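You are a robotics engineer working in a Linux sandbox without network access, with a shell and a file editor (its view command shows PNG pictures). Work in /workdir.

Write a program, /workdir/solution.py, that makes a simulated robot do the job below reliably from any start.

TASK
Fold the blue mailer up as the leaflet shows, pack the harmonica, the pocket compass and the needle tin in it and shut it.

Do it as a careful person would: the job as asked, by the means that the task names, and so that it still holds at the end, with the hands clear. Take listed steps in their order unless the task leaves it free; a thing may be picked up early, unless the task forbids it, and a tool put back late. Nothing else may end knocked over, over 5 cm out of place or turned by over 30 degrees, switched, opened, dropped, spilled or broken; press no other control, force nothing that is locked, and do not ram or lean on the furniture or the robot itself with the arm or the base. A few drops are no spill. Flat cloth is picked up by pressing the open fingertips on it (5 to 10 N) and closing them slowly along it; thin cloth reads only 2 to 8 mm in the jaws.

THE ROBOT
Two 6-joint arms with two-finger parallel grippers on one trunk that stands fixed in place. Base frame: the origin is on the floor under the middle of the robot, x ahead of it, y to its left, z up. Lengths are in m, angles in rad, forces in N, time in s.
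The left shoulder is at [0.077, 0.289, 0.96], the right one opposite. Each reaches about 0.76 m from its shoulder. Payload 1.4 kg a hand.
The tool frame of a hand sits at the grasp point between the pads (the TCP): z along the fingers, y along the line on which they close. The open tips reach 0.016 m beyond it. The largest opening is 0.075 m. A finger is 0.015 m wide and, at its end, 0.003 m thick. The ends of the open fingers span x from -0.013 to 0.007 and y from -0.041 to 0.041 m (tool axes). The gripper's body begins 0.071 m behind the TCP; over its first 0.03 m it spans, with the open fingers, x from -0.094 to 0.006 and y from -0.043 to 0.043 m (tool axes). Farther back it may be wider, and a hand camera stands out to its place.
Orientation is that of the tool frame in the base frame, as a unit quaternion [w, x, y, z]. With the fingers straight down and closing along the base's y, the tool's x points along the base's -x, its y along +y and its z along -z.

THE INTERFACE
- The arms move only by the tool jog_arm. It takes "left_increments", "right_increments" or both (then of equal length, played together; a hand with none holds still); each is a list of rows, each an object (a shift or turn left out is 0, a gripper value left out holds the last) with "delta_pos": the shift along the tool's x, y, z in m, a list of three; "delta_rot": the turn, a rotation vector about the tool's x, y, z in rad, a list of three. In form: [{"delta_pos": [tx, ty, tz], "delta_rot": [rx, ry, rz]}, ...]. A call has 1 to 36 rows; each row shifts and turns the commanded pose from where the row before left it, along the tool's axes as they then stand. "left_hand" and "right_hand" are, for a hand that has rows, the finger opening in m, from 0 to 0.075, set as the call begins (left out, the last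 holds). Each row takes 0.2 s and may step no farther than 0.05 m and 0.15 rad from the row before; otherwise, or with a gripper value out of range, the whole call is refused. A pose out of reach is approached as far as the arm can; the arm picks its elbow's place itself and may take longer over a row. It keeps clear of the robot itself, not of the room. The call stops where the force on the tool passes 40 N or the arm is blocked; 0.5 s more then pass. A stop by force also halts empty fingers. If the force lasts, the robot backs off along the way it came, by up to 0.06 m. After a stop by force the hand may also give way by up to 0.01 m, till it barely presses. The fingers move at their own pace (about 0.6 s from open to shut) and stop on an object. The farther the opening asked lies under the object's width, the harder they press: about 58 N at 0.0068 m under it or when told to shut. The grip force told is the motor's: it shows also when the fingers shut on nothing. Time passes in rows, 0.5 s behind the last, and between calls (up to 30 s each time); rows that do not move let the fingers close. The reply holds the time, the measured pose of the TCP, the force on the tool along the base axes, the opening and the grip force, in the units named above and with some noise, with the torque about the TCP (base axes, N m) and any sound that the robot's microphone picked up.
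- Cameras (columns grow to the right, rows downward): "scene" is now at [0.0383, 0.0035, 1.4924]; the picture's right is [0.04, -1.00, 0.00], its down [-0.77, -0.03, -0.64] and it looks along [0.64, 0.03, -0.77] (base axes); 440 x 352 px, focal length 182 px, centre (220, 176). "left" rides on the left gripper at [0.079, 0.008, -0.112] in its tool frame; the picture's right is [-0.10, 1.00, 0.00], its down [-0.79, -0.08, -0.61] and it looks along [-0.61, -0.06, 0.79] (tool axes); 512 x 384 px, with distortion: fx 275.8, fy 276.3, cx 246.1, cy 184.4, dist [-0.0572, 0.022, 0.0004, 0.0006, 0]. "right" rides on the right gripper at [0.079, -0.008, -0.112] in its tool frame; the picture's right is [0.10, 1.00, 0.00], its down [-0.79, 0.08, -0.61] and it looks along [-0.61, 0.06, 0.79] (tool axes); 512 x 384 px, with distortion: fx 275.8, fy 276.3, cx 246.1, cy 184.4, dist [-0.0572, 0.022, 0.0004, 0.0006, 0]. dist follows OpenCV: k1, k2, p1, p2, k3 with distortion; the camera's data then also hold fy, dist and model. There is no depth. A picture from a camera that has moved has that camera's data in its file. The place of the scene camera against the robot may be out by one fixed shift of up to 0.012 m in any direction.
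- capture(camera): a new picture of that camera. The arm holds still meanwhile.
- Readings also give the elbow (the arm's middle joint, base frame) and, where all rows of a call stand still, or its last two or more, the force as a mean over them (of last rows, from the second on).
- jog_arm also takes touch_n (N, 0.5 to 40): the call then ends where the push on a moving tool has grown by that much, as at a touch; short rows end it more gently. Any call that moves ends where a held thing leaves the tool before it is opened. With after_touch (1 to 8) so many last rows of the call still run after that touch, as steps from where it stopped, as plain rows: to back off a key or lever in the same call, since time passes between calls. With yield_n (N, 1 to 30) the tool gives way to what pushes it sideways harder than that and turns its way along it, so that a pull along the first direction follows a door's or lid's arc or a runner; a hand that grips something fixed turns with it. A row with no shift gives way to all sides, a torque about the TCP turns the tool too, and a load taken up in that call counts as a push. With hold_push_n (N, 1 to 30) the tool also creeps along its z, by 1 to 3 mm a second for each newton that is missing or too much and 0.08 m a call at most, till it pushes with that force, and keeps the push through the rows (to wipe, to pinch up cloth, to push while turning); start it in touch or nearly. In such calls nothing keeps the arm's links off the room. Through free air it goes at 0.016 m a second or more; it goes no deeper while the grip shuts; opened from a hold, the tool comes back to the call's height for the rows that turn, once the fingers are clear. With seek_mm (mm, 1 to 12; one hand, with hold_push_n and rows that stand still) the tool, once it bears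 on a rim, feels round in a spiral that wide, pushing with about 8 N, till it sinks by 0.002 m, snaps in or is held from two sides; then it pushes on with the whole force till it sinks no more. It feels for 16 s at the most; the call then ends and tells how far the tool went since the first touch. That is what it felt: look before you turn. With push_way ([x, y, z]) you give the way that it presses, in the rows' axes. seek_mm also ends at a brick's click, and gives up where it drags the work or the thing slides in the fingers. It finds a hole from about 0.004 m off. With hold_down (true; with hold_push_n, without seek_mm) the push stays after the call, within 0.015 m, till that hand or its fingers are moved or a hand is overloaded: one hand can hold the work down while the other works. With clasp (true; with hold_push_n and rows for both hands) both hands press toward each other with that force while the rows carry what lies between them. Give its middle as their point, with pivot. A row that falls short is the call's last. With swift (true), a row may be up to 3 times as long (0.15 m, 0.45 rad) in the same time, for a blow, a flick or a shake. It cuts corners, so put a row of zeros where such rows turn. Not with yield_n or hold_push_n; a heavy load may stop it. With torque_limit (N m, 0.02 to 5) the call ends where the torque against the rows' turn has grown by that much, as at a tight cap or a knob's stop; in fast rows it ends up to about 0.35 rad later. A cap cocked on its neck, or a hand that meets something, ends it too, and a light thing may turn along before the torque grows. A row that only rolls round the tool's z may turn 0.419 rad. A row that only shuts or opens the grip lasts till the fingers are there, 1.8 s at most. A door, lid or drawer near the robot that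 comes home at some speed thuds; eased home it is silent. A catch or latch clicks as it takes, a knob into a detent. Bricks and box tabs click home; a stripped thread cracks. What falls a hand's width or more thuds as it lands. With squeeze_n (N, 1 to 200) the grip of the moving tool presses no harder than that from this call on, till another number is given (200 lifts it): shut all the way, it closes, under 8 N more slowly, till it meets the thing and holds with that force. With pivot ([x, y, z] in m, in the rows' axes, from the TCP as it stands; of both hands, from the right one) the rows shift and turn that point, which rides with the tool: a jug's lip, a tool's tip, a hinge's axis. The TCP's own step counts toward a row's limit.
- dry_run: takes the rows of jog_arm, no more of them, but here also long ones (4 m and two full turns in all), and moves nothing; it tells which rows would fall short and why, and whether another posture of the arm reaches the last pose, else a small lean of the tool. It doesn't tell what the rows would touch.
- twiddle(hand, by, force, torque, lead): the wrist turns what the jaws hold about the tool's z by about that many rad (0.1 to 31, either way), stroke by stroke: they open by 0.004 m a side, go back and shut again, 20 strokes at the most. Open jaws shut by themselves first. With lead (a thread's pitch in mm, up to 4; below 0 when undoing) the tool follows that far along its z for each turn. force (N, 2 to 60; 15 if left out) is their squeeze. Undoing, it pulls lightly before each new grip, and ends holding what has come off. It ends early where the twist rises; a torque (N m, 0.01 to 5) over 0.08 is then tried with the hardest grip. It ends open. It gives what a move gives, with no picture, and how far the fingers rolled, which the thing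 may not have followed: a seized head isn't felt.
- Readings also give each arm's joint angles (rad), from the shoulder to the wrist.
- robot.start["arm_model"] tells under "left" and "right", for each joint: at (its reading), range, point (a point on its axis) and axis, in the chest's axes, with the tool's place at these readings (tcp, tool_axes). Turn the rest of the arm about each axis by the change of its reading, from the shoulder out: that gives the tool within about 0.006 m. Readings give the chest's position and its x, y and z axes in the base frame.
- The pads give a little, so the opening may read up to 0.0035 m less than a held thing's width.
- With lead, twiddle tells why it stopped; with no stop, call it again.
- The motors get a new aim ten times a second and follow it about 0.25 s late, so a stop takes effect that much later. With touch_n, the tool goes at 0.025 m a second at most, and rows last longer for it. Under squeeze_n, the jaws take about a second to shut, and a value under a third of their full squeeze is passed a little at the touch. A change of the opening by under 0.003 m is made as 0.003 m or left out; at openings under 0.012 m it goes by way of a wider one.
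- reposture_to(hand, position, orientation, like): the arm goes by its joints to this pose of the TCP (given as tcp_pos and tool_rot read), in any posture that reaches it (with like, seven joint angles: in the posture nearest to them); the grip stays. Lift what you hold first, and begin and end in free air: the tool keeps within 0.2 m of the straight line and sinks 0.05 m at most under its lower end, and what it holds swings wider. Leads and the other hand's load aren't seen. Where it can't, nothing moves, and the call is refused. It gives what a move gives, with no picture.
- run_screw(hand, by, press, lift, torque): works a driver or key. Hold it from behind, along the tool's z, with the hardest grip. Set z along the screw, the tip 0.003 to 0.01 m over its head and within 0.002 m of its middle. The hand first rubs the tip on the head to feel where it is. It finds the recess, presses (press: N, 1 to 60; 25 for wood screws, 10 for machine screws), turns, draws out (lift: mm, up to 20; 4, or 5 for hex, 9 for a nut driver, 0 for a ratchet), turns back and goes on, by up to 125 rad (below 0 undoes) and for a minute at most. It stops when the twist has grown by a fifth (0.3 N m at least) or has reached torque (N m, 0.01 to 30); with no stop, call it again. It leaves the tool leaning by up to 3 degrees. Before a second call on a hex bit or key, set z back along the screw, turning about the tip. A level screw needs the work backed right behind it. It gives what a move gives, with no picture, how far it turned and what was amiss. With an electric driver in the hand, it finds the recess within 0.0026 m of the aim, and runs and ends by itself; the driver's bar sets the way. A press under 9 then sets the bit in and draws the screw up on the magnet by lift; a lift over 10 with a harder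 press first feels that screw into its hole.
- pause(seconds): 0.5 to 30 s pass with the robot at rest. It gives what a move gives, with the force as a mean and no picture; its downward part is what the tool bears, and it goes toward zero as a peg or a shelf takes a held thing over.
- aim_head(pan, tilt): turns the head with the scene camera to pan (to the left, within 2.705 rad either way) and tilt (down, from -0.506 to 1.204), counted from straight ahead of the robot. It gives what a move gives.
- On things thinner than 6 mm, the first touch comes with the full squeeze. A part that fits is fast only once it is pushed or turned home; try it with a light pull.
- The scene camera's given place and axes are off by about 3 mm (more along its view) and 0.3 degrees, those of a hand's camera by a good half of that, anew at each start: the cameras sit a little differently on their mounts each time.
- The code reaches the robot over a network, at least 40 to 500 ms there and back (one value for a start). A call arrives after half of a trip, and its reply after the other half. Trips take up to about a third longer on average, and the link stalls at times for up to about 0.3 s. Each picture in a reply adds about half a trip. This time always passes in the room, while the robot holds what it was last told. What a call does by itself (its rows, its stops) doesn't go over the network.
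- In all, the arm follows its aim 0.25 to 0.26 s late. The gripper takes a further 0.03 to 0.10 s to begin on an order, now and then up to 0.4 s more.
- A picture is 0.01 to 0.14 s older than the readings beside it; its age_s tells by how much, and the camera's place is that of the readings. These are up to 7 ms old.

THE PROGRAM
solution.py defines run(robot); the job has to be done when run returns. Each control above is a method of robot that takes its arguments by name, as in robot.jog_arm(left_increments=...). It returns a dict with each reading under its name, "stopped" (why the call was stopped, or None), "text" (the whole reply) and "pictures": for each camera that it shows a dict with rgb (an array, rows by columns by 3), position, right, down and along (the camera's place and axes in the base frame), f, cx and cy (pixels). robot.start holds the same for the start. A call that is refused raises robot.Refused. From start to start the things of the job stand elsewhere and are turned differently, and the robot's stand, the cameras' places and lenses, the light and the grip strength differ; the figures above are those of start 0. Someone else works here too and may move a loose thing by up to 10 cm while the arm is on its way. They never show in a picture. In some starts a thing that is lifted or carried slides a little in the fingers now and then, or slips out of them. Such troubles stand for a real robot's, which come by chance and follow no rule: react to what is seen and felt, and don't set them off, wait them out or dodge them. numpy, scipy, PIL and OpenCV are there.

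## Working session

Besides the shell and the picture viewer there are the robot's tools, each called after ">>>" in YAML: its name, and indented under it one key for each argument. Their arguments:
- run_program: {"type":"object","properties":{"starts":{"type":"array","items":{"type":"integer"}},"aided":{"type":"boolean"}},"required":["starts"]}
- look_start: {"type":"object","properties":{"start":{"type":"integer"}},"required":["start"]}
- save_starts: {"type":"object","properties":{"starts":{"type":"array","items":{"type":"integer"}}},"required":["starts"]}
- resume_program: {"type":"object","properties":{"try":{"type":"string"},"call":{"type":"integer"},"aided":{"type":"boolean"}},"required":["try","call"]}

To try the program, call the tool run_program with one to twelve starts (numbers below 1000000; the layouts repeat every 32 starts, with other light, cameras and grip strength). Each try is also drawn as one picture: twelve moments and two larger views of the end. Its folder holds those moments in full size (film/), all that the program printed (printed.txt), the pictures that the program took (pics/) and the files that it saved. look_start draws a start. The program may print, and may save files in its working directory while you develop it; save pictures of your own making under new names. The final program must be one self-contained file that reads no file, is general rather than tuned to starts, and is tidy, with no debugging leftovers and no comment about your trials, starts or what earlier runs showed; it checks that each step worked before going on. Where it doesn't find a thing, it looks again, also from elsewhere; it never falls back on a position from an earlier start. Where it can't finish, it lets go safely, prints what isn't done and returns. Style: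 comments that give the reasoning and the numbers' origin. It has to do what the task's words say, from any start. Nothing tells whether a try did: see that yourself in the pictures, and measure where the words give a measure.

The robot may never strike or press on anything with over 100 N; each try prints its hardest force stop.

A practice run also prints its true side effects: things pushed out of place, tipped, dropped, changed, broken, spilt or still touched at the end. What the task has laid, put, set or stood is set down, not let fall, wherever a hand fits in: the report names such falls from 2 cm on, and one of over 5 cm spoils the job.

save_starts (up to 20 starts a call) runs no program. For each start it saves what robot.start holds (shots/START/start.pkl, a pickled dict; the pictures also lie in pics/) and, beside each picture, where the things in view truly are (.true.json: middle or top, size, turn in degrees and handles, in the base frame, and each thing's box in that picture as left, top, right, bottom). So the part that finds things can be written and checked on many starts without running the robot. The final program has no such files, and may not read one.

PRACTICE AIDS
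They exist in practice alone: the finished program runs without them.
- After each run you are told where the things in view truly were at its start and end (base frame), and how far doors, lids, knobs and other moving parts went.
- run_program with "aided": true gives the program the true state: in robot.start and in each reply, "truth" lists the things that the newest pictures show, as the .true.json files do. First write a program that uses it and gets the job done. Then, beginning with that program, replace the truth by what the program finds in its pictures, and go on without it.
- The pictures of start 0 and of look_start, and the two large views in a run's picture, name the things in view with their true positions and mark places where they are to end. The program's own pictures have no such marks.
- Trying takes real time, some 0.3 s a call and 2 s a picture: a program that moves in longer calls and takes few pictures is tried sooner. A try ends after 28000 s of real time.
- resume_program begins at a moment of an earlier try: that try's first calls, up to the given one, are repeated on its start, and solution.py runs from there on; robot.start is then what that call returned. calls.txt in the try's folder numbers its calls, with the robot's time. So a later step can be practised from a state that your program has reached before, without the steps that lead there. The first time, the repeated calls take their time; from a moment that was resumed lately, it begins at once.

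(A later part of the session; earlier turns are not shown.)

```bash
cd /workdir; cat dev/c_box.py dev/d_see.py
```

```text
CARD = 3.0   # mm; the creases lie in the middle of this thickness


class Panel:
    """A piece of the blank as it lies flat (mm): its crease, the way from there outward, and its outline.

    The outline starts and ends on the crease. u runs from the front wall to the lid, v to the left, w up."""

    def __init__(self, name, parent, outward, outline):
        self.name, self.parent = name, parent
        self.outline = np.c_[np.array(outline, float), np.zeros(len(outline))]
        self.outward = np.array([*outward, 0.0])
        self.axis = cross(self.outward, UP)
        self.hinge = (self.outline[0] + self.outline[-1]) / 2 + UP * CARD / 2
        corners = self.outline[:, :2].astype(np.float32)
        grid = np.mgrid[-120:280:6, -222:222:6].reshape(2, -1).T.astype(float)
        grid = grid[((grid > corners.min(0)) & (grid < corners.max(0))).all(1)]
        points = [p for p in grid if cv2.pointPolygonTest(corners, tuple(p), False) > 0]
        for a, b in zip(corners, np.roll(corners, 1, axis=0)):
            points += list(np.linspace(a, b, int(np.linalg.norm(b - a) / 5) + 2))
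        self.cloud = np.c_[points, np.full(len(points), CARD / 2)]
        rim = np.linspace(self.outline, np.roll(self.outline, -1, axis=0), 3, endpoint=False).reshape(-1, 3)
        self.slab = np.vstack([rim, rim + UP * CARD])


def blank_panels():
    def both_halves(half, mirror):
        return half + [(u * mirror[0], v * mirror[1]) for u, v in half[::-1]]

    def across_v(half):
        return both_halves(half, (1, -1))

    def across_u(half, side):
        return both_halves([(u, v * side) for u, v in half], (-1, 1))

    panels = [
        Panel('floor', None, (1, 0), across_v([(-51.5, 88.3), (51.5, 88.3)])),
        Panel('front wall', 'floor', (-1, 0), across_v([(-51.5, 85), (-114.3, 85), (-114.3, 11), (-105, 5)])),
        Panel('back wall', 'floor', (1, 0), across_v([(51.5, 85), (114.4, 85)])),
        Panel('lid', 'back wall', (1, 0), across_v([(114.4, 77), (214.1, 77)])),
        Panel('tuck flap', 'lid', (1, 0),
              across_v([(214.1, 72.4), (250.9, 72.4), (259.8, 69.9), (266.8, 63.9), (271.2, 54.5)]))]
    ear = [(54.5, 85), (54.5, 129), (57.5, 132.4), (96.7, 132.5), (111, 107.7), (112.5, 85)]
    wing = [(116.5, 77), (117, 85), (124.7, 98.6), (135.3, 111.5), (148.6, 123.2), (160.7, 131.3), (189, 130.8), (207.9, 77)]
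    for hand, side in (('left', 1), ('right', -1)):
        out = (0, side)
        panels += [
            Panel(hand + ' front ear', 'front wall', out, [(-u, v * side) for u, v in ear]),
            Panel(hand + ' back ear', 'back wall', out, [(u, v * side) for u, v in ear]),
            Panel(hand + ' outer wall', 'floor', out, across_u([(52.7, 88.3), (52.7, 151.3)], side)),
            Panel(hand + ' wall top', hand + ' outer wall', out, across_u([(48.8, 151.3), (48.8, 158.1)], side)),
            Panel(hand + ' inner wall', hand + ' wall top', out, across_u([(48.8, 158.1), (45.7, 219.6)], side)),
            Panel(hand + ' lid wing', 'lid', out, [(u, v * side) for u, v in wing])]
    return {panel.name: panel for panel in panels}


PANELS = blank_panels()
CREASES = list(PANELS)[1:]


def carries(crease, name):
    """Whether a panel moves when this crease folds."""
    return name is not None and (name == crease or carries(crease, PANELS[name].parent))


class Mailer:
    """Where the mailer's floor lies (m, degrees) and how far each crease is folded (degrees)."""

    def __init__(self, x, y, yaw, folds=None):
        self.x, self.y, self.yaw = x, y, yaw
        self.folds = {**dict.fromkeys(CREASES, 0.0), **(folds or {})}
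        self.frames = {'floor': (rot_z(yaw), np.array([x, y, TABLE]))}

    @classmethod
    def of(cls, state):
        return cls(*state[:3], dict(zip(CREASES, state[3:])))

    def state(self):
        return np.array([self.x, self.y, self.yaw, *self.folds.values()])

    def folded(self, folds):
        return Mailer(self.x, self.y, self.yaw, {**self.folds, **folds})

    def moved(self, x, y, yaw):
        return Mailer(x, y, yaw, self.folds)

    def sweep(self, creases, *keys, step):
        """The mailer as these creases go from each set of angles to the next, at most a step apart."""
        keys = np.array(keys, float)
        angles = [np.linspace(a, b, int(np.ceil(np.abs(b - a).max() / step)) + 1)[1:] for a, b in zip(keys, keys[1:])]
        return [self.folded(dict(zip(creases, row))) for row in np.vstack(angles)]

    def frame(self, name='floor'):
        """Turn and shift that take a panel from the flat drawing (in m) to the base frame."""
        if name not in self.frames:
            panel = PANELS[name]
            rot, shift = self.frame(panel.parent)
            fold = turn(panel.axis, self.folds[name] * DEG)
            self.frames[name] = rot @ fold, shift + rot @ (panel.hinge - fold @ panel.hinge) * MM
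        return self.frames[name]

    def point(self, flat, name='floor'):
        rot, shift = self.frame(name)
        return np.asarray(flat, float) * MM @ rot.T + shift

    def way(self, flat, name='floor'):
        return np.asarray(flat, float) @ self.frame(name)[0].T

    def local(self, point, name='floor'):
        rot, shift = self.frame(name)
        return (point - shift) @ rot / MM

    def cloud(self):
        return np.vstack([self.point(panel.cloud, name) for name, panel in PANELS.items()])


class Camera:
    """A camera, and by what shift and turn (its own axes) it sits otherwise than it is told to."""

    def __init__(self, start, name, arm=None):
        self.name, self.arm = name, arm
        self.error = np.zeros(6)
        self.doubt = np.array([1.5 * MM] * 3 + [0.2 * DEG] * 3 if arm else [8 * MM] * 3 + [0.4 * DEG] * 3)
        if arm:
            pos, rot = View.told_pose(start['pictures'][name])
            self.mount = arm.read_rot.T @ (pos - arm.read_pos), arm.read_rot.T @ rot


def blueness_of(rgb):
    """About +0.3 on the card, -0.3 on the wood and 0 on what is grey, in light or shade."""
    red, _, blue = np.moveaxis(rgb.astype(np.float32), 2, 0)
    return (blue - red) / (blue + red + 20)


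def hand_hulls(opening):
    """The hand as its own camera sees it: the corners (m, tool axes) of each finger and of the body."""
    finger = np.array([(8, -1, 17), (8, 4, 17), (-6, -1, 17), (-6, 4, 17), (7, 18, -36), (6, 29, -54), (6, 29, -70),
                       (8, -1, -70), (-94, -1, -52), (-94, 27, -52), (-50, 12, -24)]) + (0, opening / MM / 2, 0)
    body = np.array([(x, y, z) for x in (4, -50) for y in (-48, 48) for z in (-66, -130)])
    return finger * MM, finger * (MM, -MM, MM), body * MM


class View:
    """A picture with its camera's pose, and the pixels that the robot itself covers in it."""

    def __init__(self, camera, picture, arms):
        self.camera = camera
        self.rgb = np.asarray(picture['rgb'])
        self.size = np.array(self.rgb.shape[1::-1])
        self.focal = np.array([picture['f'], picture.get('fy', picture['f'])])
        self.centre = np.array([picture['cx'], picture['cy']])
        self.dist = picture.get('dist', np.zeros(5))
        self.told = self.told_pose(picture)
        if camera.arm:
            rot = self.told[1] @ camera.mount[1].T
            self.q = camera.arm.angles(self.told[0] - rot @ camera.mount[0], rot, camera.arm.q)
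        self.slack = np.zeros(6)   # play in the joints, different in each picture
        self.marks = None
        self.place()
        self.hidden = np.zeros(self.size[::-1], np.uint8)
        for arm in arms:
            pos, rot = arm.pose()
            for hull in hand_hulls(arm.gap):
                if arm is camera.arm or ((hull @ rot.T + pos - self.pos) @ self.rot[:, 2]).min() > 0.02:
                    self.paint(self.hidden, self.project(hull @ rot.T + pos))
            for *centre, radius in [] if arm is camera.arm else arm.balls(arm.q):
                depth = (centre - self.pos) @ self.rot[:, 2]
                if depth > radius + 0.01:
                    pixel = np.clip(self.project(np.array(centre)), -3e3, 3e3).astype(int).tolist()
                    cv2.circle(self.hidden, pixel, int(self.focal[0] * (radius + 0.004) / depth), 1, -1)

    def blueness(self):
        return blueness_of(self.rgb) * (1 - self.hidden)

    def cardness(self):
        return np.clip((self.blueness - 0.03) / 0.1, -1, 1) * (1 - self.hidden)

    @staticmethod
    def told_pose(picture):
        axes = np.array([picture['right'], picture['down'], picture['along']]).T
        return np.array(picture['position']), Rotation.from_matrix(axes).as_matrix()

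    def place(self):
        pos, rot = self.told
        if self.camera.arm:
            pos, rot = self.camera.arm.pose(self.q, self.camera.mount[0])
            rot = rot @ self.camera.mount[1]
        error = self.camera.error + self.slack
        self.pos, self.rot = pos + rot @ error[:3], rot @ rot_of(error[3:])

    def project(self, points):
        """Pixels of points in the base frame; those behind the lens or far outside land far outside."""
        local = (points - self.pos) @ self.rot
        depth = np.maximum(local[..., 2], 0.005)
        x, y = local[..., 0] / depth, local[..., 1] / depth
        k1, k2, p1, p2, _ = self.dist
        r2 = np.minimum(x * x + y * y, 2.0)
        gain = 1 + k1 * r2 + k2 * r2 * r2
        xy = np.clip(x * y, -1, 1)
        bent = np.stack([x * gain + 2 * p1 * xy + p2 * (r2 + 2 * np.minimum(x * x, 2)),
                         y * gain + 2 * p2 * xy + p1 * (r2 + 2 * np.minimum(y * y, 2))], -1)
        return bent * self.focal + self.centre

    def from_above(self, image, middle, half, step, height, outside=0, steep=False):
        """The image laid onto a level plane: rows run along x and columns along y, around a middle."""
        spans = (at + np.arange(-round(h / step), round(h / step) + 1) * step for at, h in zip(middle, np.broadcast_to(half, 2)))
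        x, y = np.meshgrid(*spans, indexing='ij')
        pixels = self.project(np.stack([x, y, np.full_like(x, height)], -1)).astype(np.float32)
        if steep:   # seen flatter than 26 degrees, things are drawn out to twice their height and more
            pixels[np.hypot(x - self.pos[0], y - self.pos[1]) > 2 * (self.pos[2] - height)] = -9
        return cv2.remap(image, pixels[..., 0], pixels[..., 1], cv2.INTER_LINEAR, borderValue=outside)

    @staticmethod
    def paint(mask, pixels):
        cv2.fillConvexPoly(mask, cv2.convexHull(np.round(np.clip(pixels, -3e3, 3e3) * 8).astype(np.int32)), 1, shift=3)

    def shadow(self, mailer):
        """The pixels that the mailer would cover."""
        mask = np.zeros(self.size[::-1], np.uint8)
        slabs = [mailer.point(panel.slab, name) for name, panel in PANELS.items()]
        for pixels in np.split(self.project(np.vstack(slabs)), np.cumsum([len(slab) for slab in slabs[:-1]])):
            self.paint(mask, pixels)
        return mask

    def misfit(self, mailer):
        """Of the pixels that the mailer would cover, how many show wood, and how many there are."""
        covered = (self.shadow(mailer) > 0) & (self.hidden == 0)
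        return np.array([(self.blueness[covered] < -0.1).sum(), covered.sum()])


def rim_points():
    """Points every 4 mm along the edges of all panels: panel, place, way along the edge, way outward."""
    rows = []
    for index, panel in enumerate(PANELS.values()):
        for a, b in zip(panel.outline, np.roll(panel.outline, -1, axis=0)):
            length, along = np.linalg.norm(b - a), unit(b - a)
            outward = cross(along, UP)
            outward *= np.sign(outward @ (a - panel.outline.mean(0)))
            if length > 9:
                rows += [np.r_[index, a + s * along, along, outward] for s in np.linspace(3, length - 3, int(length / 4))]
    rows = np.array(rows)
    return rows[:, 0].astype(int), rows[:, 1:4], rows[:, 4:7], rows[:, 7:]


RIM_PANEL, RIM_PLACE, RIM_ALONG, RIM_OUTWARD = rim_points()
RIM_MOVED = np.array([[carries(crease, name) for crease in CREASES] for name in PANELS])[RIM_PANEL]


def rim_frames(mailer):
    rots, shifts = (np.array(part)[RIM_PANEL] for part in zip(*(mailer.frame(name) for name in PANELS)))
    return rots, shifts


def mark_edges(view, mailer, reach):
    """Find, within reach (px) of where the model puts it, each bit of the outline that stands out against wood."""
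    rots, shifts = rim_frames(mailer)
    place, along, outward = (np.einsum('nij,nj->ni', rots, part) for part in (RIM_PLACE * MM, RIM_ALONG, RIM_OUTWARD))
    sight, face = view.pos - place - shifts, rots[:, :, 2]
    # Of the card's two faces, the outline belongs to the far one where the cut edge is seen, else to the near one.
    upper = ((sight * face).sum(1) > 0) != ((sight * outward).sum(1) > 0)
    flat = RIM_PLACE + UP * np.where(upper, CARD - 0.2, 0.2)[:, None]
    points = np.einsum('nij,nj->ni', rots, flat * MM) + shifts
    pixels = view.project(points)
    normals = unit(view.project(points + along * MM) - pixels + 1e-9)[:, ::-1] * [1, -1]
    beyond = view.project(points + (outward + face * np.where(upper, 1, -1)[:, None]) * MM) - pixels
    normals *= np.sign((normals * beyond).sum(1))[:, None]

    def sample(image, offsets, order):
        at = pixels[:, None] + offsets[None, :, None] * normals[:, None]
        return map_coordinates(image, [at[..., 1], at[..., 0]], order=order, cval=0)

    free = (sample(view.shadow(mailer), np.array([2.0, 4.5]), 0) == 0).all(1) & ((points - view.pos) @ view.rot[:, 2] > 0.03)
    free &= (np.abs(pixels - view.size / 2) < view.size / 2 - 4).all(1)
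    offsets = np.arange(-reach - 3, reach + 3.1, 0.5)
    blue = sample(view.blueness, offsets, 1)
    drop = np.where((blue[:, :-12] > 0.1) & (blue[:, 12:] < -0.08), blue[:, 4:-8] - blue[:, 8:-4], 0)
    best = (drop * np.exp(-0.5 * (offsets[6:-6] / reach) ** 2)).argmax(1)
    weight = np.where(np.abs(np.arange(drop.shape[1]) - best[:, None]) <= 3, np.maximum(drop, 0), 0)
    found = pixels + normals * ((weight @ offsets[6:-6]) / (weight.sum(1) + 1e-9))[:, None]
    seen = np.nonzero(free & (drop.max(1) > 0.12))[0]
    view.marks = seen, flat[seen], found[seen], normals[seen]


def fit(mailer, views, doubts, prior, spread, slack=1.0, calibrate=False, rounds=3):
    """The mailer, moved and folded until its outline lies on the views' marks (robust Gauss-Newton).

    doubts: how far x, y, yaw and each crease may be from the prior. spread: the miss (px) at which a mark counts half.
    slack: a factor on the play allowed to each picture's pose. With calibrate, the joints' zeros and the cameras'
    mounts are fitted too."""
    cameras = list(dict.fromkeys(view.camera for view in views)) if calibrate else []
    for _ in range(rounds):
        away, sigma = [mailer.state() - prior.state()], [doubts]
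        for camera in cameras:
            away += [camera.error, camera.arm.error if camera.arm else np.zeros(12)]
            sigma += [camera.doubt, np.r_[[2 * DEG] * 6, 8 * MM, 8 * MM, 4 * MM, [0.6 * DEG] * 3]]
        away += [view.slack for view in views]
        sigma += [np.array([0.6 * MM] * 3 + [0.15 * DEG] * 3) * slack] * len(views)
        away, sigma = np.concatenate(away), np.concatenate(sigma) + 1e-9
        normal, pull = np.eye(len(away)), -away / sigma
        rots, shifts = rim_frames(mailer)
        axes = np.array([UP] + [mailer.way(PANELS[name].axis, name) for name in CREASES])
        pivots = np.array([mailer.point((0, 0, 0))] + [mailer.point(PANELS[name].hinge, name) for name in CREASES])
        for index, view in enumerate(views):
            seen, flat, found, normals = view.marks
            points = np.einsum('nij,nj->ni', rots[seen], flat * MM) + shifts[seen]
            pixels = view.project(points)
            miss = ((found - pixels) * normals).sum(1)
            slope = np.stack([((view.project(points + 1e-5 * e) - pixels) * normals).sum(1) / 1e-5 for e in np.eye(3)], 1)

            def turning(axes, pivots):
                return cross(points, slope) @ axes.T - slope @ cross(axes, pivots).T

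            jac = np.zeros((len(seen), len(away)))
            jac[:, :2] = slope[:, :2]
            jac[:, 2:len(doubts)] = turning(axes, pivots) * DEG
            jac[:, 3:len(doubts)] *= RIM_MOVED[seen]
            by_camera = -np.c_[slope @ view.rot, turning(view.rot.T, np.tile(view.pos, (3, 1)))]
            first = len(doubts) + 18 * len(cameras) + 6 * index
            jac[:, first:first + 6] = by_camera
            if calibrate:
                first, arm = len(doubts) + 18 * cameras.index(view.camera), view.camera.arm
                jac[:, first:first + 6] = by_camera
                if arm:
                    _, _, joints, joint_axes = arm.chain.links(view.q)
                    jac[:, first + 6:first + 18] = -np.c_[turning(joint_axes, joints), slope, turning(np.eye(3), joints[[0] * 3])]
            # Neighbouring marks share their errors, so each counts as if it were good to 1 px only.
            weight = 1 / (1 + (miss / spread) ** 2)
            jac *= sigma
            normal += jac.T @ (jac * weight[:, None])
            pull += jac.T @ (weight * miss)
            view.miss = miss
        step = np.linalg.solve(normal, pull) * sigma
        mailer = Mailer.of(mailer.state() + step[:len(doubts)])
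        rest = iter(step[len(doubts):].reshape(-1, 6))
        for camera in cameras:
            camera.error, error = camera.error + next(rest), np.r_[next(rest), next(rest)]
            if camera.arm:
                camera.arm.correct(camera.arm.error + error)
        for view in views:
            view.slack = view.slack + next(rest)
            view.place()
    return mailer


def scan(prior, views, doubts):
    """The rough match that fit needs to start from: try each doubtful number in turn, in ever finer steps, for the
    mailer that covers the most card and the least wood. A shift by one doubt has to gain 150 px."""
    def score(state):
        mailer = Mailer.of(state)
        gain = sum(cv2.sumElems(view.cardness * view.shadow(mailer))[0] * (1 if view.camera.arm else 4) for view in views)
        return gain - 150 * (((state - prior.state()) / doubts) ** 2).sum()

    state = prior.state()
    widths = doubts / np.r_[3 * MM, 3 * MM, 1.2, [3.0] * len(CREASES)]
    best = score(state)
    for step, count in ((0.5, 4), (0.33, 2), (0.17, 2), (0.08, 2)):
        for index in np.argsort(-widths):
            if widths[index] * step < 0.3:
                break
            around = state
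            for k in (*range(-count, 0), *range(1, count + 1)):
                trial = around + k * step * doubts * (np.arange(len(doubts)) == index)
                gain = score(trial)
                if gain > best:
                    best, state = gain, trial
    return Mailer.of(state)


def refine(mailer, views, doubts, prior, reaches=(8, 5, 3), slack=1.0):
    for reach in reaches:
        for view in views:
            mark_edges(view, mailer, reach if view.camera.arm else max(2, reach // 2))
        mailer = fit(mailer, views, doubts, prior, reach / 4, slack)
    return mailer


def doubts_of(shift=0.0, yaw=0.0, creases=None):
    return np.array([shift, shift, yaw] + [(creases or {}).get(name, 0.0) for name in CREASES]) + 1e-9


def search_flat(view, middle, half, yaws):
    """The flat blank's best match in a view laid onto the table, and the share of it that is seen blue there."""
    step, size = 5 * MM, 56
    blue = view.from_above(np.clip(view.blueness / 0.2, -1, 1), middle, half + size * step, step, TABLE + 2 * MM)
    best = None
    for yaw in yaws:
        shape = np.zeros((2 * size + 1,) * 2, np.uint8)
        for panel in PANELS.values():
            corners = (panel.outline * MM @ rot_z(yaw).T)[:, 1::-1] / step + size
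            cv2.fillPoly(shape, [np.round(corners * 8).astype(np.int32)], 1, shift=3)
        pattern = 2 * shape.astype(np.float32) - cv2.dilate(shape, np.ones((7, 7), np.uint8))
        _, score, _, (column, row) = cv2.minMaxLoc(cv2.matchTemplate(blue, pattern, cv2.TM_CCORR))
        if best is None or score > best[0]:
            share = (blue[row:row + len(shape), column:column + len(shape)][shape > 0] > 0.5).mean()
            centre = np.array(middle) + (np.array([row, column]) - (len(blue) - len(shape)) / 2) * step
            best = score, Mailer(*centre, yaw), share
    return best[1:]


def align(view, mailer):
    """Mark the flat blank's outline in a view whose camera may be centimetres and degrees from where it is read."""
    seen, _ = search_flat(view, (mailer.x, mailer.y), 0.08, mailer.yaw + np.arange(-12, 13, 2))
    spin = rot_z(mailer.yaw - seen.yaw)
    pos = mailer.point((0, 0, 0)) + spin @ (view.pos - seen.point((0, 0, 0)))
    view.slack = np.r_[view.rot.T @ (pos - view.pos), vec_of(view.rot.T @ spin @ view.rot)]
    view.place()
    refine(mailer, [view], doubts_of(), mailer, (14, 9, 5, 3), slack=30)
    view.slack = np.zeros(6)
    view.place()


def calibrate(prior, views):
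    mailer = prior
    for spread in (30, 8, 2):
        mailer = fit(mailer, views, doubts_of(0.02, 3), prior, spread, calibrate=True, rounds=2)
    for view in views:
        mark_edges(view, mailer, 3)
    return fit(mailer, views, doubts_of(0.02, 3), prior, 0.6, calibrate=True)


def tie_fingertips(views):
    """Shift the arm's tool to where its own camera sees the two open fingertips.

    The fingers are the only thing that is grey in all the views, so the views' median shows them alone."""
    view, camera, arm = views[0], views[0].camera, views[0].camera.arm
    grey = cv2.resize(np.median([np.abs(blueness_of(v.rgb)) for v in views], axis=0), None, fx=4, fy=4, interpolation=cv2.INTER_CUBIC)
    view.slack = np.zeros(6)
    view.place()
    pos, rot = arm.pose(view.q)
    corners = pos + np.array([(6, -39, 14), (6, 39, 14)]) * MM @ rot.T
    found = []
    for column, row in np.round(4 * view.project(corners)).astype(int):
        patch = grey[row - 48:row + 64, column - 48:column + 48]
        _, parts = cv2.connectedComponents((patch < np.percentile(patch, (3, 70)).mean()).astype(np.uint8))
        rows, columns = np.nonzero(parts == np.bincount(parts[-1], parts[-1] > 0).argmax())
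        apex = np.array([columns[rows < rows.min() + 8].mean() + column - 48, rows.min() + row - 48])
        found.append((apex - 1.5) / 4)
    slope = np.stack([(view.project(corners + MM * way) - view.project(corners)).ravel() for way in rot.T], 1)
    shift = np.linalg.lstsq(slope, (np.array(found) - view.project(corners)).ravel(), rcond=None)[0]
    if np.linalg.norm(shift) < 8:
        arm.chain.tcp = arm.chain.tcp + arm.chain.rot @ shift * MM
        camera.error[:3] -= camera.mount[1].T @ shift * MM
```

```bash
cd /workdir; cat dev/f_room.py dev/m_work.py
```

```text
def tints_of(view, mailer):
    """Log ratios red/green and green/blue, less the wood's, and log brightness; NaN on the robot and the mailer."""
    red, green, blue = np.moveaxis(np.log(cv2.GaussianBlur(view.rgb.astype(np.float32), (0, 0), 0.7) + 8), 2, 0)
    tints = np.dstack([red - green, green - blue, green])
    tints[cv2.dilate(view.hidden | view.shadow(mailer), np.ones((5, 5), np.uint8)) > 0] = np.nan
    wood = tints[tints[..., 0] + tints[..., 1] > 0.3]
    return tints - (np.median(wood, 0) if len(wood) else np.zeros(3, np.float32))


def mosaic(views, layers, middle, half, step, height):
    """One layer for each view, laid onto a level plane; their median drops what only one of them shows."""
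    tops = np.sort([view.from_above(layer, middle, half, step, height, np.nan, steep=True) for view, layer in zip(views, layers)], 0)
    count = np.isfinite(tops).sum(0)[None]
    return (np.take_along_axis(tops, np.maximum(count - 1, 0) // 2, 0) + np.take_along_axis(tops, count // 2 % len(tops), 0))[0] / 2


def disc(radius):
    return cv2.getStructuringElement(cv2.MORPH_ELLIPSE, (2 * radius + 1,) * 2)


class Thing:
    """One of the things to pack (mm). It is known by a patch of colour: the harmonica's steel lid, the compass's dial,
    the whole red tin. tint mixes the two log ratios to about 1 on that patch and 0 on wood; patch is its length,
    width, corner radius and depth, and level the height of its middle."""

    def __init__(self, name, length, width, tint, patch, level):
        self.name, self.length, self.width = name, length * MM, width * MM
        self.tint, self.patch, self.level = np.float32([*tint, 0]), patch, level * MM
        self.round = length == width
        self.pos, self.yaw = None, 0.0   # on the table; of a round thing, yaw is where its loop points

    def search(self, views, tints, middle, half, step, yaws, allowed=None, floor=TABLE):
        """Score, place and turn of the best match: each sixth of the patch has the tint, and none of the rim around."""
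        size = int((self.patch[0] / 2 + 16) * MM / step) + 1
        half = np.round(np.array(half) / step) * step
        top = mosaic(views, [t @ self.tint for t in tints], middle, half + size * step, step, floor + self.level)
        top = np.clip(np.nan_to_num(top), -0.3, 1.5).astype(np.float32)
        grid = np.moveaxis(np.mgrid[-size:size + 1, -size:size + 1], 0, 2) * step / MM
        # One slanting view draws the patch out by its depth.
        slant = (middle - views[0].pos[:2]) / (views[0].pos[2] - floor) * (len(views) == 1) * self.patch[3] / 2
        corner, radius, best = np.array(self.patch[:2]) / 2, self.patch[2], (-np.inf,)
        for yaw in [self.yaw] if self.round else yaws:
            local = np.array([grid + s * slant for s in (0, -1, -0.5, 0.5, 1)]) @ rot_z(yaw)[:2, :2]
            beyond = np.abs(local) - corner + radius
            outside = (np.linalg.norm(np.maximum(beyond, 0), axis=3) + np.minimum(beyond.max(3), 0)).min(0) - radius
            within = np.clip(0.5 - outside * MM / step, 0, 1)
            sixth = np.round(np.arctan2(local[0, ..., 1] / corner[1], local[0, ..., 0] / corner[0]) / (60 * DEG)) % 6
            face, rim = ([cv2.filter2D(top, -1, part / part.sum())[size:-size, size:-size]
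                          for part in (area * (sixth == k) for k in range(6))] for area in (within, (1 - within) * (outside < 8)))
            score = (np.min(face, 0) - np.max(rim, 0) + np.mean(face, 0) - np.mean(rim, 0)) / 2
            places = middle - half + np.moveaxis(np.indices(score.shape), 0, 2) * step
            if allowed:
                score = score * allowed(places)
            if score.max() > best[0]:
                best = score.max(), places[np.unravel_index(score.argmax(), score.shape)], yaw
        return best

    def cloud(self):
        spots = np.mgrid[-1:1:9j, -1:1:5j].reshape(2, -1).T
        spots = spots[np.linalg.norm(spots, axis=1) <= 1.1] if self.round else spots
        return np.c_[self.pos + spots * (self.length / 2, self.width / 2) @ rot_z(self.yaw)[:2, :2].T, np.full(len(spots), TABLE + 0.014)]

    def find_loop(self, view, tints):
        """The brass loop is the yellowest spot just outside the case; it sits half way up."""
        turns = np.arange(-180, 180, 5)
        ring = np.array([[(*self.pos, TABLE + 0.009) + rot_z(a) @ (r * MM, 0, 0) for r in (26, 27.5, 29)] for a in turns])
        pixels = view.project(ring)
        yellow = map_coordinates(np.nan_to_num(tints[..., 1] - tints[..., 0]), [pixels[..., 1], pixels[..., 0]], order=1).mean(1)
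        self.yaw = turns[(yellow - np.minimum(np.roll(yellow, 4), np.roll(yellow, -4)).clip(0) * 2).argmax()]

    def balls(self, pos=None, yaw=None):
        """Its footprint as a row of discs (x, y, radius)."""
        pos, yaw = (self.pos, self.yaw) if pos is None else (pos, yaw)
        reach = (self.length - self.width) / 2
        spine = np.linspace(-reach, reach, 5)[:, None] * rot_z(yaw)[:2, 0]
        return np.c_[pos + spine, np.full(5, self.width / 2 + 0.005)]


def things_to_pack():
    return [Thing('harmonica', 100, 27, (-5, 0), (88, 25, 2, 0), 17), Thing('pocket compass', 48, 48, (-5, 0), (42, 42, 21, 0), 15),
            Thing('needle tin', 48, 36, (3, -3), (48, 36, 3, 16), 8)]


class Table:
    """The bare wood around the mailer, as a grid of cells."""
    MIDDLE, HALF, CELL = np.array([0.5, 0.0]), np.array([0.39, 0.75]), 0.005

    def __init__(self, views, tints, mailer):
        # Whatever stands on the table has sharp edges in colour or brightness; the grain and the glare have none.
        layers = [np.where(cv2.dilate(np.isnan(t[..., 0]).astype(np.uint8), disc(2)), np.float32('nan'),
                           cv2.morphologyEx(np.nan_to_num(t), cv2.MORPH_GRADIENT, disc(2)) @ np.float32([2, 0, 1])) for t in tints]
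        sharp = mosaic(views, layers, self.MIDDLE, self.HALF, self.CELL, TABLE)
        self.places = self.MIDDLE - self.HALF + np.moveaxis(np.indices(sharp.shape), 0, 2) * self.CELL
        self.plain, self.seed = sharp < 0.4, self.cell(mailer.point((20, 0, 0)))
        # The front edge is the first row, from the mailer toward the robot, that is mostly twice as sharp as the grain.
        rows = np.ma.median(np.ma.masked_invalid(sharp[:, 50:250]), 1).filled(1)
        row = np.nonzero(rows[:self.seed[0]] > 2 * rows[self.seed[0]:self.seed[0] + 20].min())[0].max(initial=0)
        self.edge = self.places[row, 0, 0]
        self.plain |= self.distance(mailer.cloud()) < 0.02
        self.plain[:row + 1] = False
        self.flood(0.02)

    def cell(self, points):
        cells = np.round((np.asarray(points)[..., :2] - self.places[0, 0]) / self.CELL).astype(int)
        return tuple(np.moveaxis(np.clip(cells, 0, np.array(self.places.shape[:2]) - 1), -1, 0))

    def distance(self, points):
        mask = np.ones(self.places.shape[:2], np.uint8)
        mask[self.cell(points)] = 0
        return cv2.distanceTransform(mask, cv2.DIST_L2, 5) * self.CELL

    def flood(self, radius):
        """Bare is what a disc can reach from the mailer, specks aside."""
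        size = round(radius / self.CELL)
        _, parts, stats, _ = cv2.connectedComponentsWithStats((~self.plain).astype(np.uint8))
        plain = (self.plain | (stats[:, cv2.CC_STAT_AREA] < 30)[parts]).astype(np.uint8)
        _, parts = cv2.connectedComponents(cv2.erode(plain, disc(size)))
        self.bare = cv2.dilate((parts == parts[self.seed]).astype(np.uint8), disc(size + size // 4)) & plain > 0
        self.off_bare = self.distance(self.places[self.bare])
        beyond = ~self.bare & (self.places[..., 0] > self.edge + 0.03)
        self.off_clutter = self.distance(self.places[beyond])
        # For the hands: the radio kit on the right is 0.1 m high, the leaflet and the wall are taller.
        foot = self.places[beyond & (self.off_bare < 0.06)][::3]
        self.cloud = np.vstack([np.c_[foot, np.full(len(foot), TABLE + z)][(foot[:, 1] > -0.38) | (z < 0.11)]
                                for z in np.arange(0.01, 0.3, 0.03)])

    def take_out(self, things):
        for thing in things:
            self.plain |= (self.distance(thing.balls()) < thing.width / 2 + 0.03) & (self.places[..., 0] > self.edge)
        self.seed = self.cell((self.edge + 0.15, self.places[self.seed][1]))
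        self.flood(0.06)

    def near_bare(self, points):
        return self.off_bare[self.cell(points)] < 0.045

    def room(self, points):
        """How far points are from the wall, the leaflet and the kit."""
        return self.off_clutter[self.cell(points)]


TIP = (0, 0, 14)   # between the fingers' ends (mm, tool axes)
FLEX = 0.2 * MM    # how far the fingertips give per newton without the joints' readings showing it


class Finger:
    """A point of a hand (mm, tool axes) that pushes card along stations: (point, orientation, push, ways of yielding).
    It keeps the further push that was needed along each of these ways, up to the most given for it."""

    def __init__(self, arm, tip, most):
        self.arm, self.tip, self.most = arm, tip, np.array(most, float)
        self.extra = np.zeros(len(most))

    def way(self, stations=()):
        way = Way(self.arm, self.tip)
        for point, rot, push, ways in stations:
            push = six(push) + self.extra @ [six(w) for w in ways]
            way.to(point + FLEX * push[:3], rot, push=push)
        return way

    def make_up(self, ways):
        self.extra = np.clip(self.extra + 0.8 * self.arm.lacking(*ways), -self.most, self.most)


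class Worker:
    """The robot at the table: what it knows of the scene, how it looks, and how it gets about."""

    def __init__(self, robot):
        self.robot = robot
        self.body = Body(robot)
        self.left, self.right = self.arms = self.body.arms
        self.eyes = {arm: Camera(robot.start, arm.hand, arm) for arm in self.arms}
        self.eyes[None] = Camera(robot.start, 'scene')
        self.box = self.table = None
        self.things = things_to_pack()
        self.fast = set()   # creases that the folded sides hold

    # ---- getting about

    def obstacles(self, but=None, lowest=0.0):
        clouds = [np.zeros((1, 3))] + [thing.cloud() for thing in self.things if thing.pos is not None and thing is not but]
        clouds += [self.table.cloud] if self.table else []
        clouds = np.vstack(clouds + ([self.box.cloud()] if self.box else []))
        return cKDTree(clouds[(clouds[:, 2] > TABLE + lowest) | (clouds[:, 2] == 0)])

    @staticmethod
    def gaps(tree, balls):
        """How far balls are from these obstacles, and from the plate that the arms stand on."""
        plate = np.linalg.norm(np.maximum(balls[..., [0, 2]] - (0.153, 0.93), 0), axis=-1)
        return np.minimum(tree.query(balls[..., :3], distance_upper_bound=0.09)[0], plate) - balls[..., 3]

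    def travel(self, arm, pos, rot, tip=(0, 0, 0), opening=None):
        """Take a hand through free air to a pose. Where the direct way passes close by something, try detours
        that back out from the start and come in to the goal from above, from the side or from the robot."""
        tree, other, way = self.obstacles(), self.body.other(arm).balls(), Way(arm, tip)
        goal = arm.posture(pos, rot, way.tip)
        widest = max(arm.gap, opening or 0)

        def judge(postures):
            balls = np.array([arm.balls(q, widest) for q in [way.q] + arm.between([way.q, *postures])])
            gaps = np.minimum(self.gaps(tree, balls), balls[..., 2] - balls[..., 3] - TABLE + 0.008)
            gaps = np.minimum(gaps.min(1), [room_between(b, other) - 0.008 for b in balls])
            # 30 mm are wanted, as the hand trails its aim; near the ends, only as much as can be won there.
            rows = np.arange(len(gaps))
            wanted = np.minimum(0.03, np.minimum(gaps[0] + 0.008 * rows, gaps[-1] + 0.008 * rows[::-1]))
            return (wanted - gaps).max() + 1e-4 * len(gaps), (gaps - np.minimum(0.004, wanted - 0.004)).min(), postures

        def detour(q):
            at, axes = arm.pose(q)
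            shift = unit(random.random(4) ** 2 @ [-axes[:, 2], UP, (0, arm.side, 0), (-1, 0, 0)]) * random.uniform(0.03, 0.15)
            return arm.chain.solve(at + shift, axes, q, 0.05, rounds=6)[0]

        best, random = judge([goal]), np.random.default_rng(0)
        for attempt in range(80):
            if best[0] < 0.007 + 2e-4 * attempt:
                break
            vias = [detour(q) for q in (way.q, goal) if random.random() < 0.8]
            best = min(best, judge(vias + [goal]), key=lambda judged: judged[0])
        if best[0] > 0.022: print('   travel', arm.hand, attempt, best[:2], caller())
        if best[1] < 0:
            raise Trouble('the %s hand finds no free way' % arm.hand)
        self.body.follow(way.through(best[2]), openings=None if opening is None else {arm: opening})

    def aside(self, *arms):
        """Out of the head's view of the table's middle, with the hand's camera turned to it."""
        for arm in arms:
            pos = np.array([0.30, 0.33 * arm.side, 0.97])
            if np.linalg.norm(arm.pose(arm.q_aim)[0] - pos) > 0.005:
                self.travel(arm, pos, rot_z(-20 * arm.side) @ DOWN)

    def steer(self, tracks, chunk=2, astray=np.inf):
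        """Take fingers along their stations together, making up for their lag after every few."""
        for first in range(0, len(next(iter(tracks.values()))), chunk):
            self.body.follow(*(finger.way(stations[first:first + chunk]) for finger, stations in tracks.items()))
            WATCH(self, tracks, first)
            for finger, stations in tracks.items():
                if np.linalg.norm(finger.arm.lag()[:3]) > astray:
                    return False
                finger.make_up(stations[first:first + chunk][-1][3])
        return True

    def ease(self, arm):
        """Stop pushing, where the hand now is."""
        self.body.follow(Way(arm, arm.tip / MM).by(-arm.lag()[:3], push=np.zeros(6), rows=2))

    def let_go(self, arm, opening=0.03, back=0.06):
        self.ease(arm)
        self.body.rest(arm, rows=2, opening=opening, squeeze_n=200)
        way = Way(arm)
        self.body.follow(way.by(-back * way.rot[:, 2], speed=0.015))

    def hand(self, arm, lean=0.0, pitch=0.0):
        """A hand's orientation, square to the mailer: its wrist leans to its own side and pitches toward the robot."""
        return rot_z((self.box.yaw + 45) % 90 - 45) @ rot_x(-lean * arm.side) @ rot_y(-pitch) @ DOWN

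    @staticmethod
    def bearing(arm, point):
        """Direction (degrees) and distance of a point from the arm's foot."""
        away = point[:2] - arm.chain.point[0, :2]
        return np.arctan2(away[1], away[0]) / DEG, np.linalg.norm(away)

    def outreach(self, arm, point):
        """Fingers down with the camera toward the arm's foot, pitched as far as the reach needs."""
        yaw, distance = self.bearing(arm, point)
        return rot_z(yaw) @ rot_y(-np.interp(distance, (0.40, 0.63, 0.72), (5, 42, 60))) @ DOWN

    # ---- looking

    def look(self, arm=None):
        camera = self.eyes[arm]
        return View(camera, self.robot.capture(camera=camera.name)['pictures'][camera.name], self.arms)

    def look_from(self, arm, pos, rot):
        self.travel(arm, np.array(pos), rot, opening=0.075)
        self.body.settle(arm, within=3 * MM, rounds=1)
        return self.look(arm)

    def look_over(self, arm):
        """Three views from high up that together show this hand's half of the table."""
        return [self.look_from(arm, (x, y * arm.side, z), rot_z(yaw * arm.side) @ rot_y(-pitch) @ DOWN)
                for x, y, z, yaw, pitch in ((0.27, 0.30, 1.0, 12, -8), (0.42, 0.22, 1.0, -10, 12), (0.38, 0.32, 0.98, 18, 3))]

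    def survey(self):
        """Find the flat blank, and use its known outline to calibrate the arms and the cameras."""
        self.aside(*self.arms)
        self.robot.aim_head(pan=0.0, tilt=1.05)
        views, high = [self.look()], []
        box, share = search_flat(views[0], (0.43, 0.0), 0.3, np.arange(-180, 180, 4))
        if share < 0.6:
            raise Trouble('no flat blue blank in sight')
        self.box = box = refine(box, views, doubts_of(0.02, 5), box, (8, 6, 4), slack=0)
        middle = box.point((45, 0, 0))
        for arm in self.arms:
            for x, y, z, yaw, pitch, lean in [(0.32, 0.14, 0.93, -35, 0, 0), (0.26, 0.05, 0.88, -15, 10, 0), (0.30, 0.0, 0.90, 0, 20, 25),
                                              (0.42, 0.16, 0.90, -80, 10, 0), (0.46, 0.14, 0.90, -100, 0, -15), (0.40, 0.14, 0.84, -90, 45, 0),
                                              (0.36, 0.20, 0.84, -60, 25, 0), (0.36, 0.0, 0.84, 0, 10, 45), (0.30, -0.05, 0.95, 20, 10, 30)]:
                rot = rot_x(-lean * arm.side) @ rot_z(yaw * arm.side) @ rot_y(-pitch) @ DOWN
                pos = np.array([x + (middle[0] - 0.47) / 2, y * arm.side + middle[1] / 2, z])
                if arm.reaches(pos, rot):
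                    views.append(self.look_from(arm, pos, rot))
                    align(views[-1], box)
            high += self.look_over(arm)
            self.aside(arm)
        box = calibrate(box, views)
        for view in high:
            view.place()
            mark_edges(view, box, 6)
        self.box = calibrate(box, views + high)
        misses = np.concatenate([view.miss for view in views[1:]])
        print('   calibration: median miss %.2f px, %d marks' % (np.median(np.abs(misses)), len(misses)))
        if np.median(np.abs(misses)) > 0.8:
            raise Trouble('the pictures of the blank do not agree')
        for arm in self.arms:
            tie_fingertips([view for view in views if view.camera.arm is arm])
        for view in views + high:
            view.place()
        return views[1:] + high

    def measure(self, *arms, loose=(), shift=5 * MM):
        """Fit the mailer anew to pictures by these hands (None: the head). Loose creases may be far from where
        they are expected; if much wood is seen where the mailer should be, search farther."""
        views, prior = [self.look(arm) for arm in arms], self.box
        flat = {name for name in CREASES if prior.point(PANELS[name].outline, name)[:, 2].max() < TABLE + 0.001}
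        creases = {name: 24 if name in loose else 0 if name in self.fast | flat else 6 if prior.folds[name] > 10 else 3 for name in CREASES}
        doubts = doubts_of(shift, shift / (2.5 * MM), creases)
        self.box = refine(scan(prior, views, doubts), views, doubts, prior)
        wood, covered = sum(view.misfit(self.box) for view in views)
        MEASURED(self, views, prior, doubts, wood / max(covered, 1))
        if wood > 0.1 * covered and shift < 0.05:
            self.box = prior
            self.measure(*dict.fromkeys((*arms, None)), loose=loose, shift=0.05)
```

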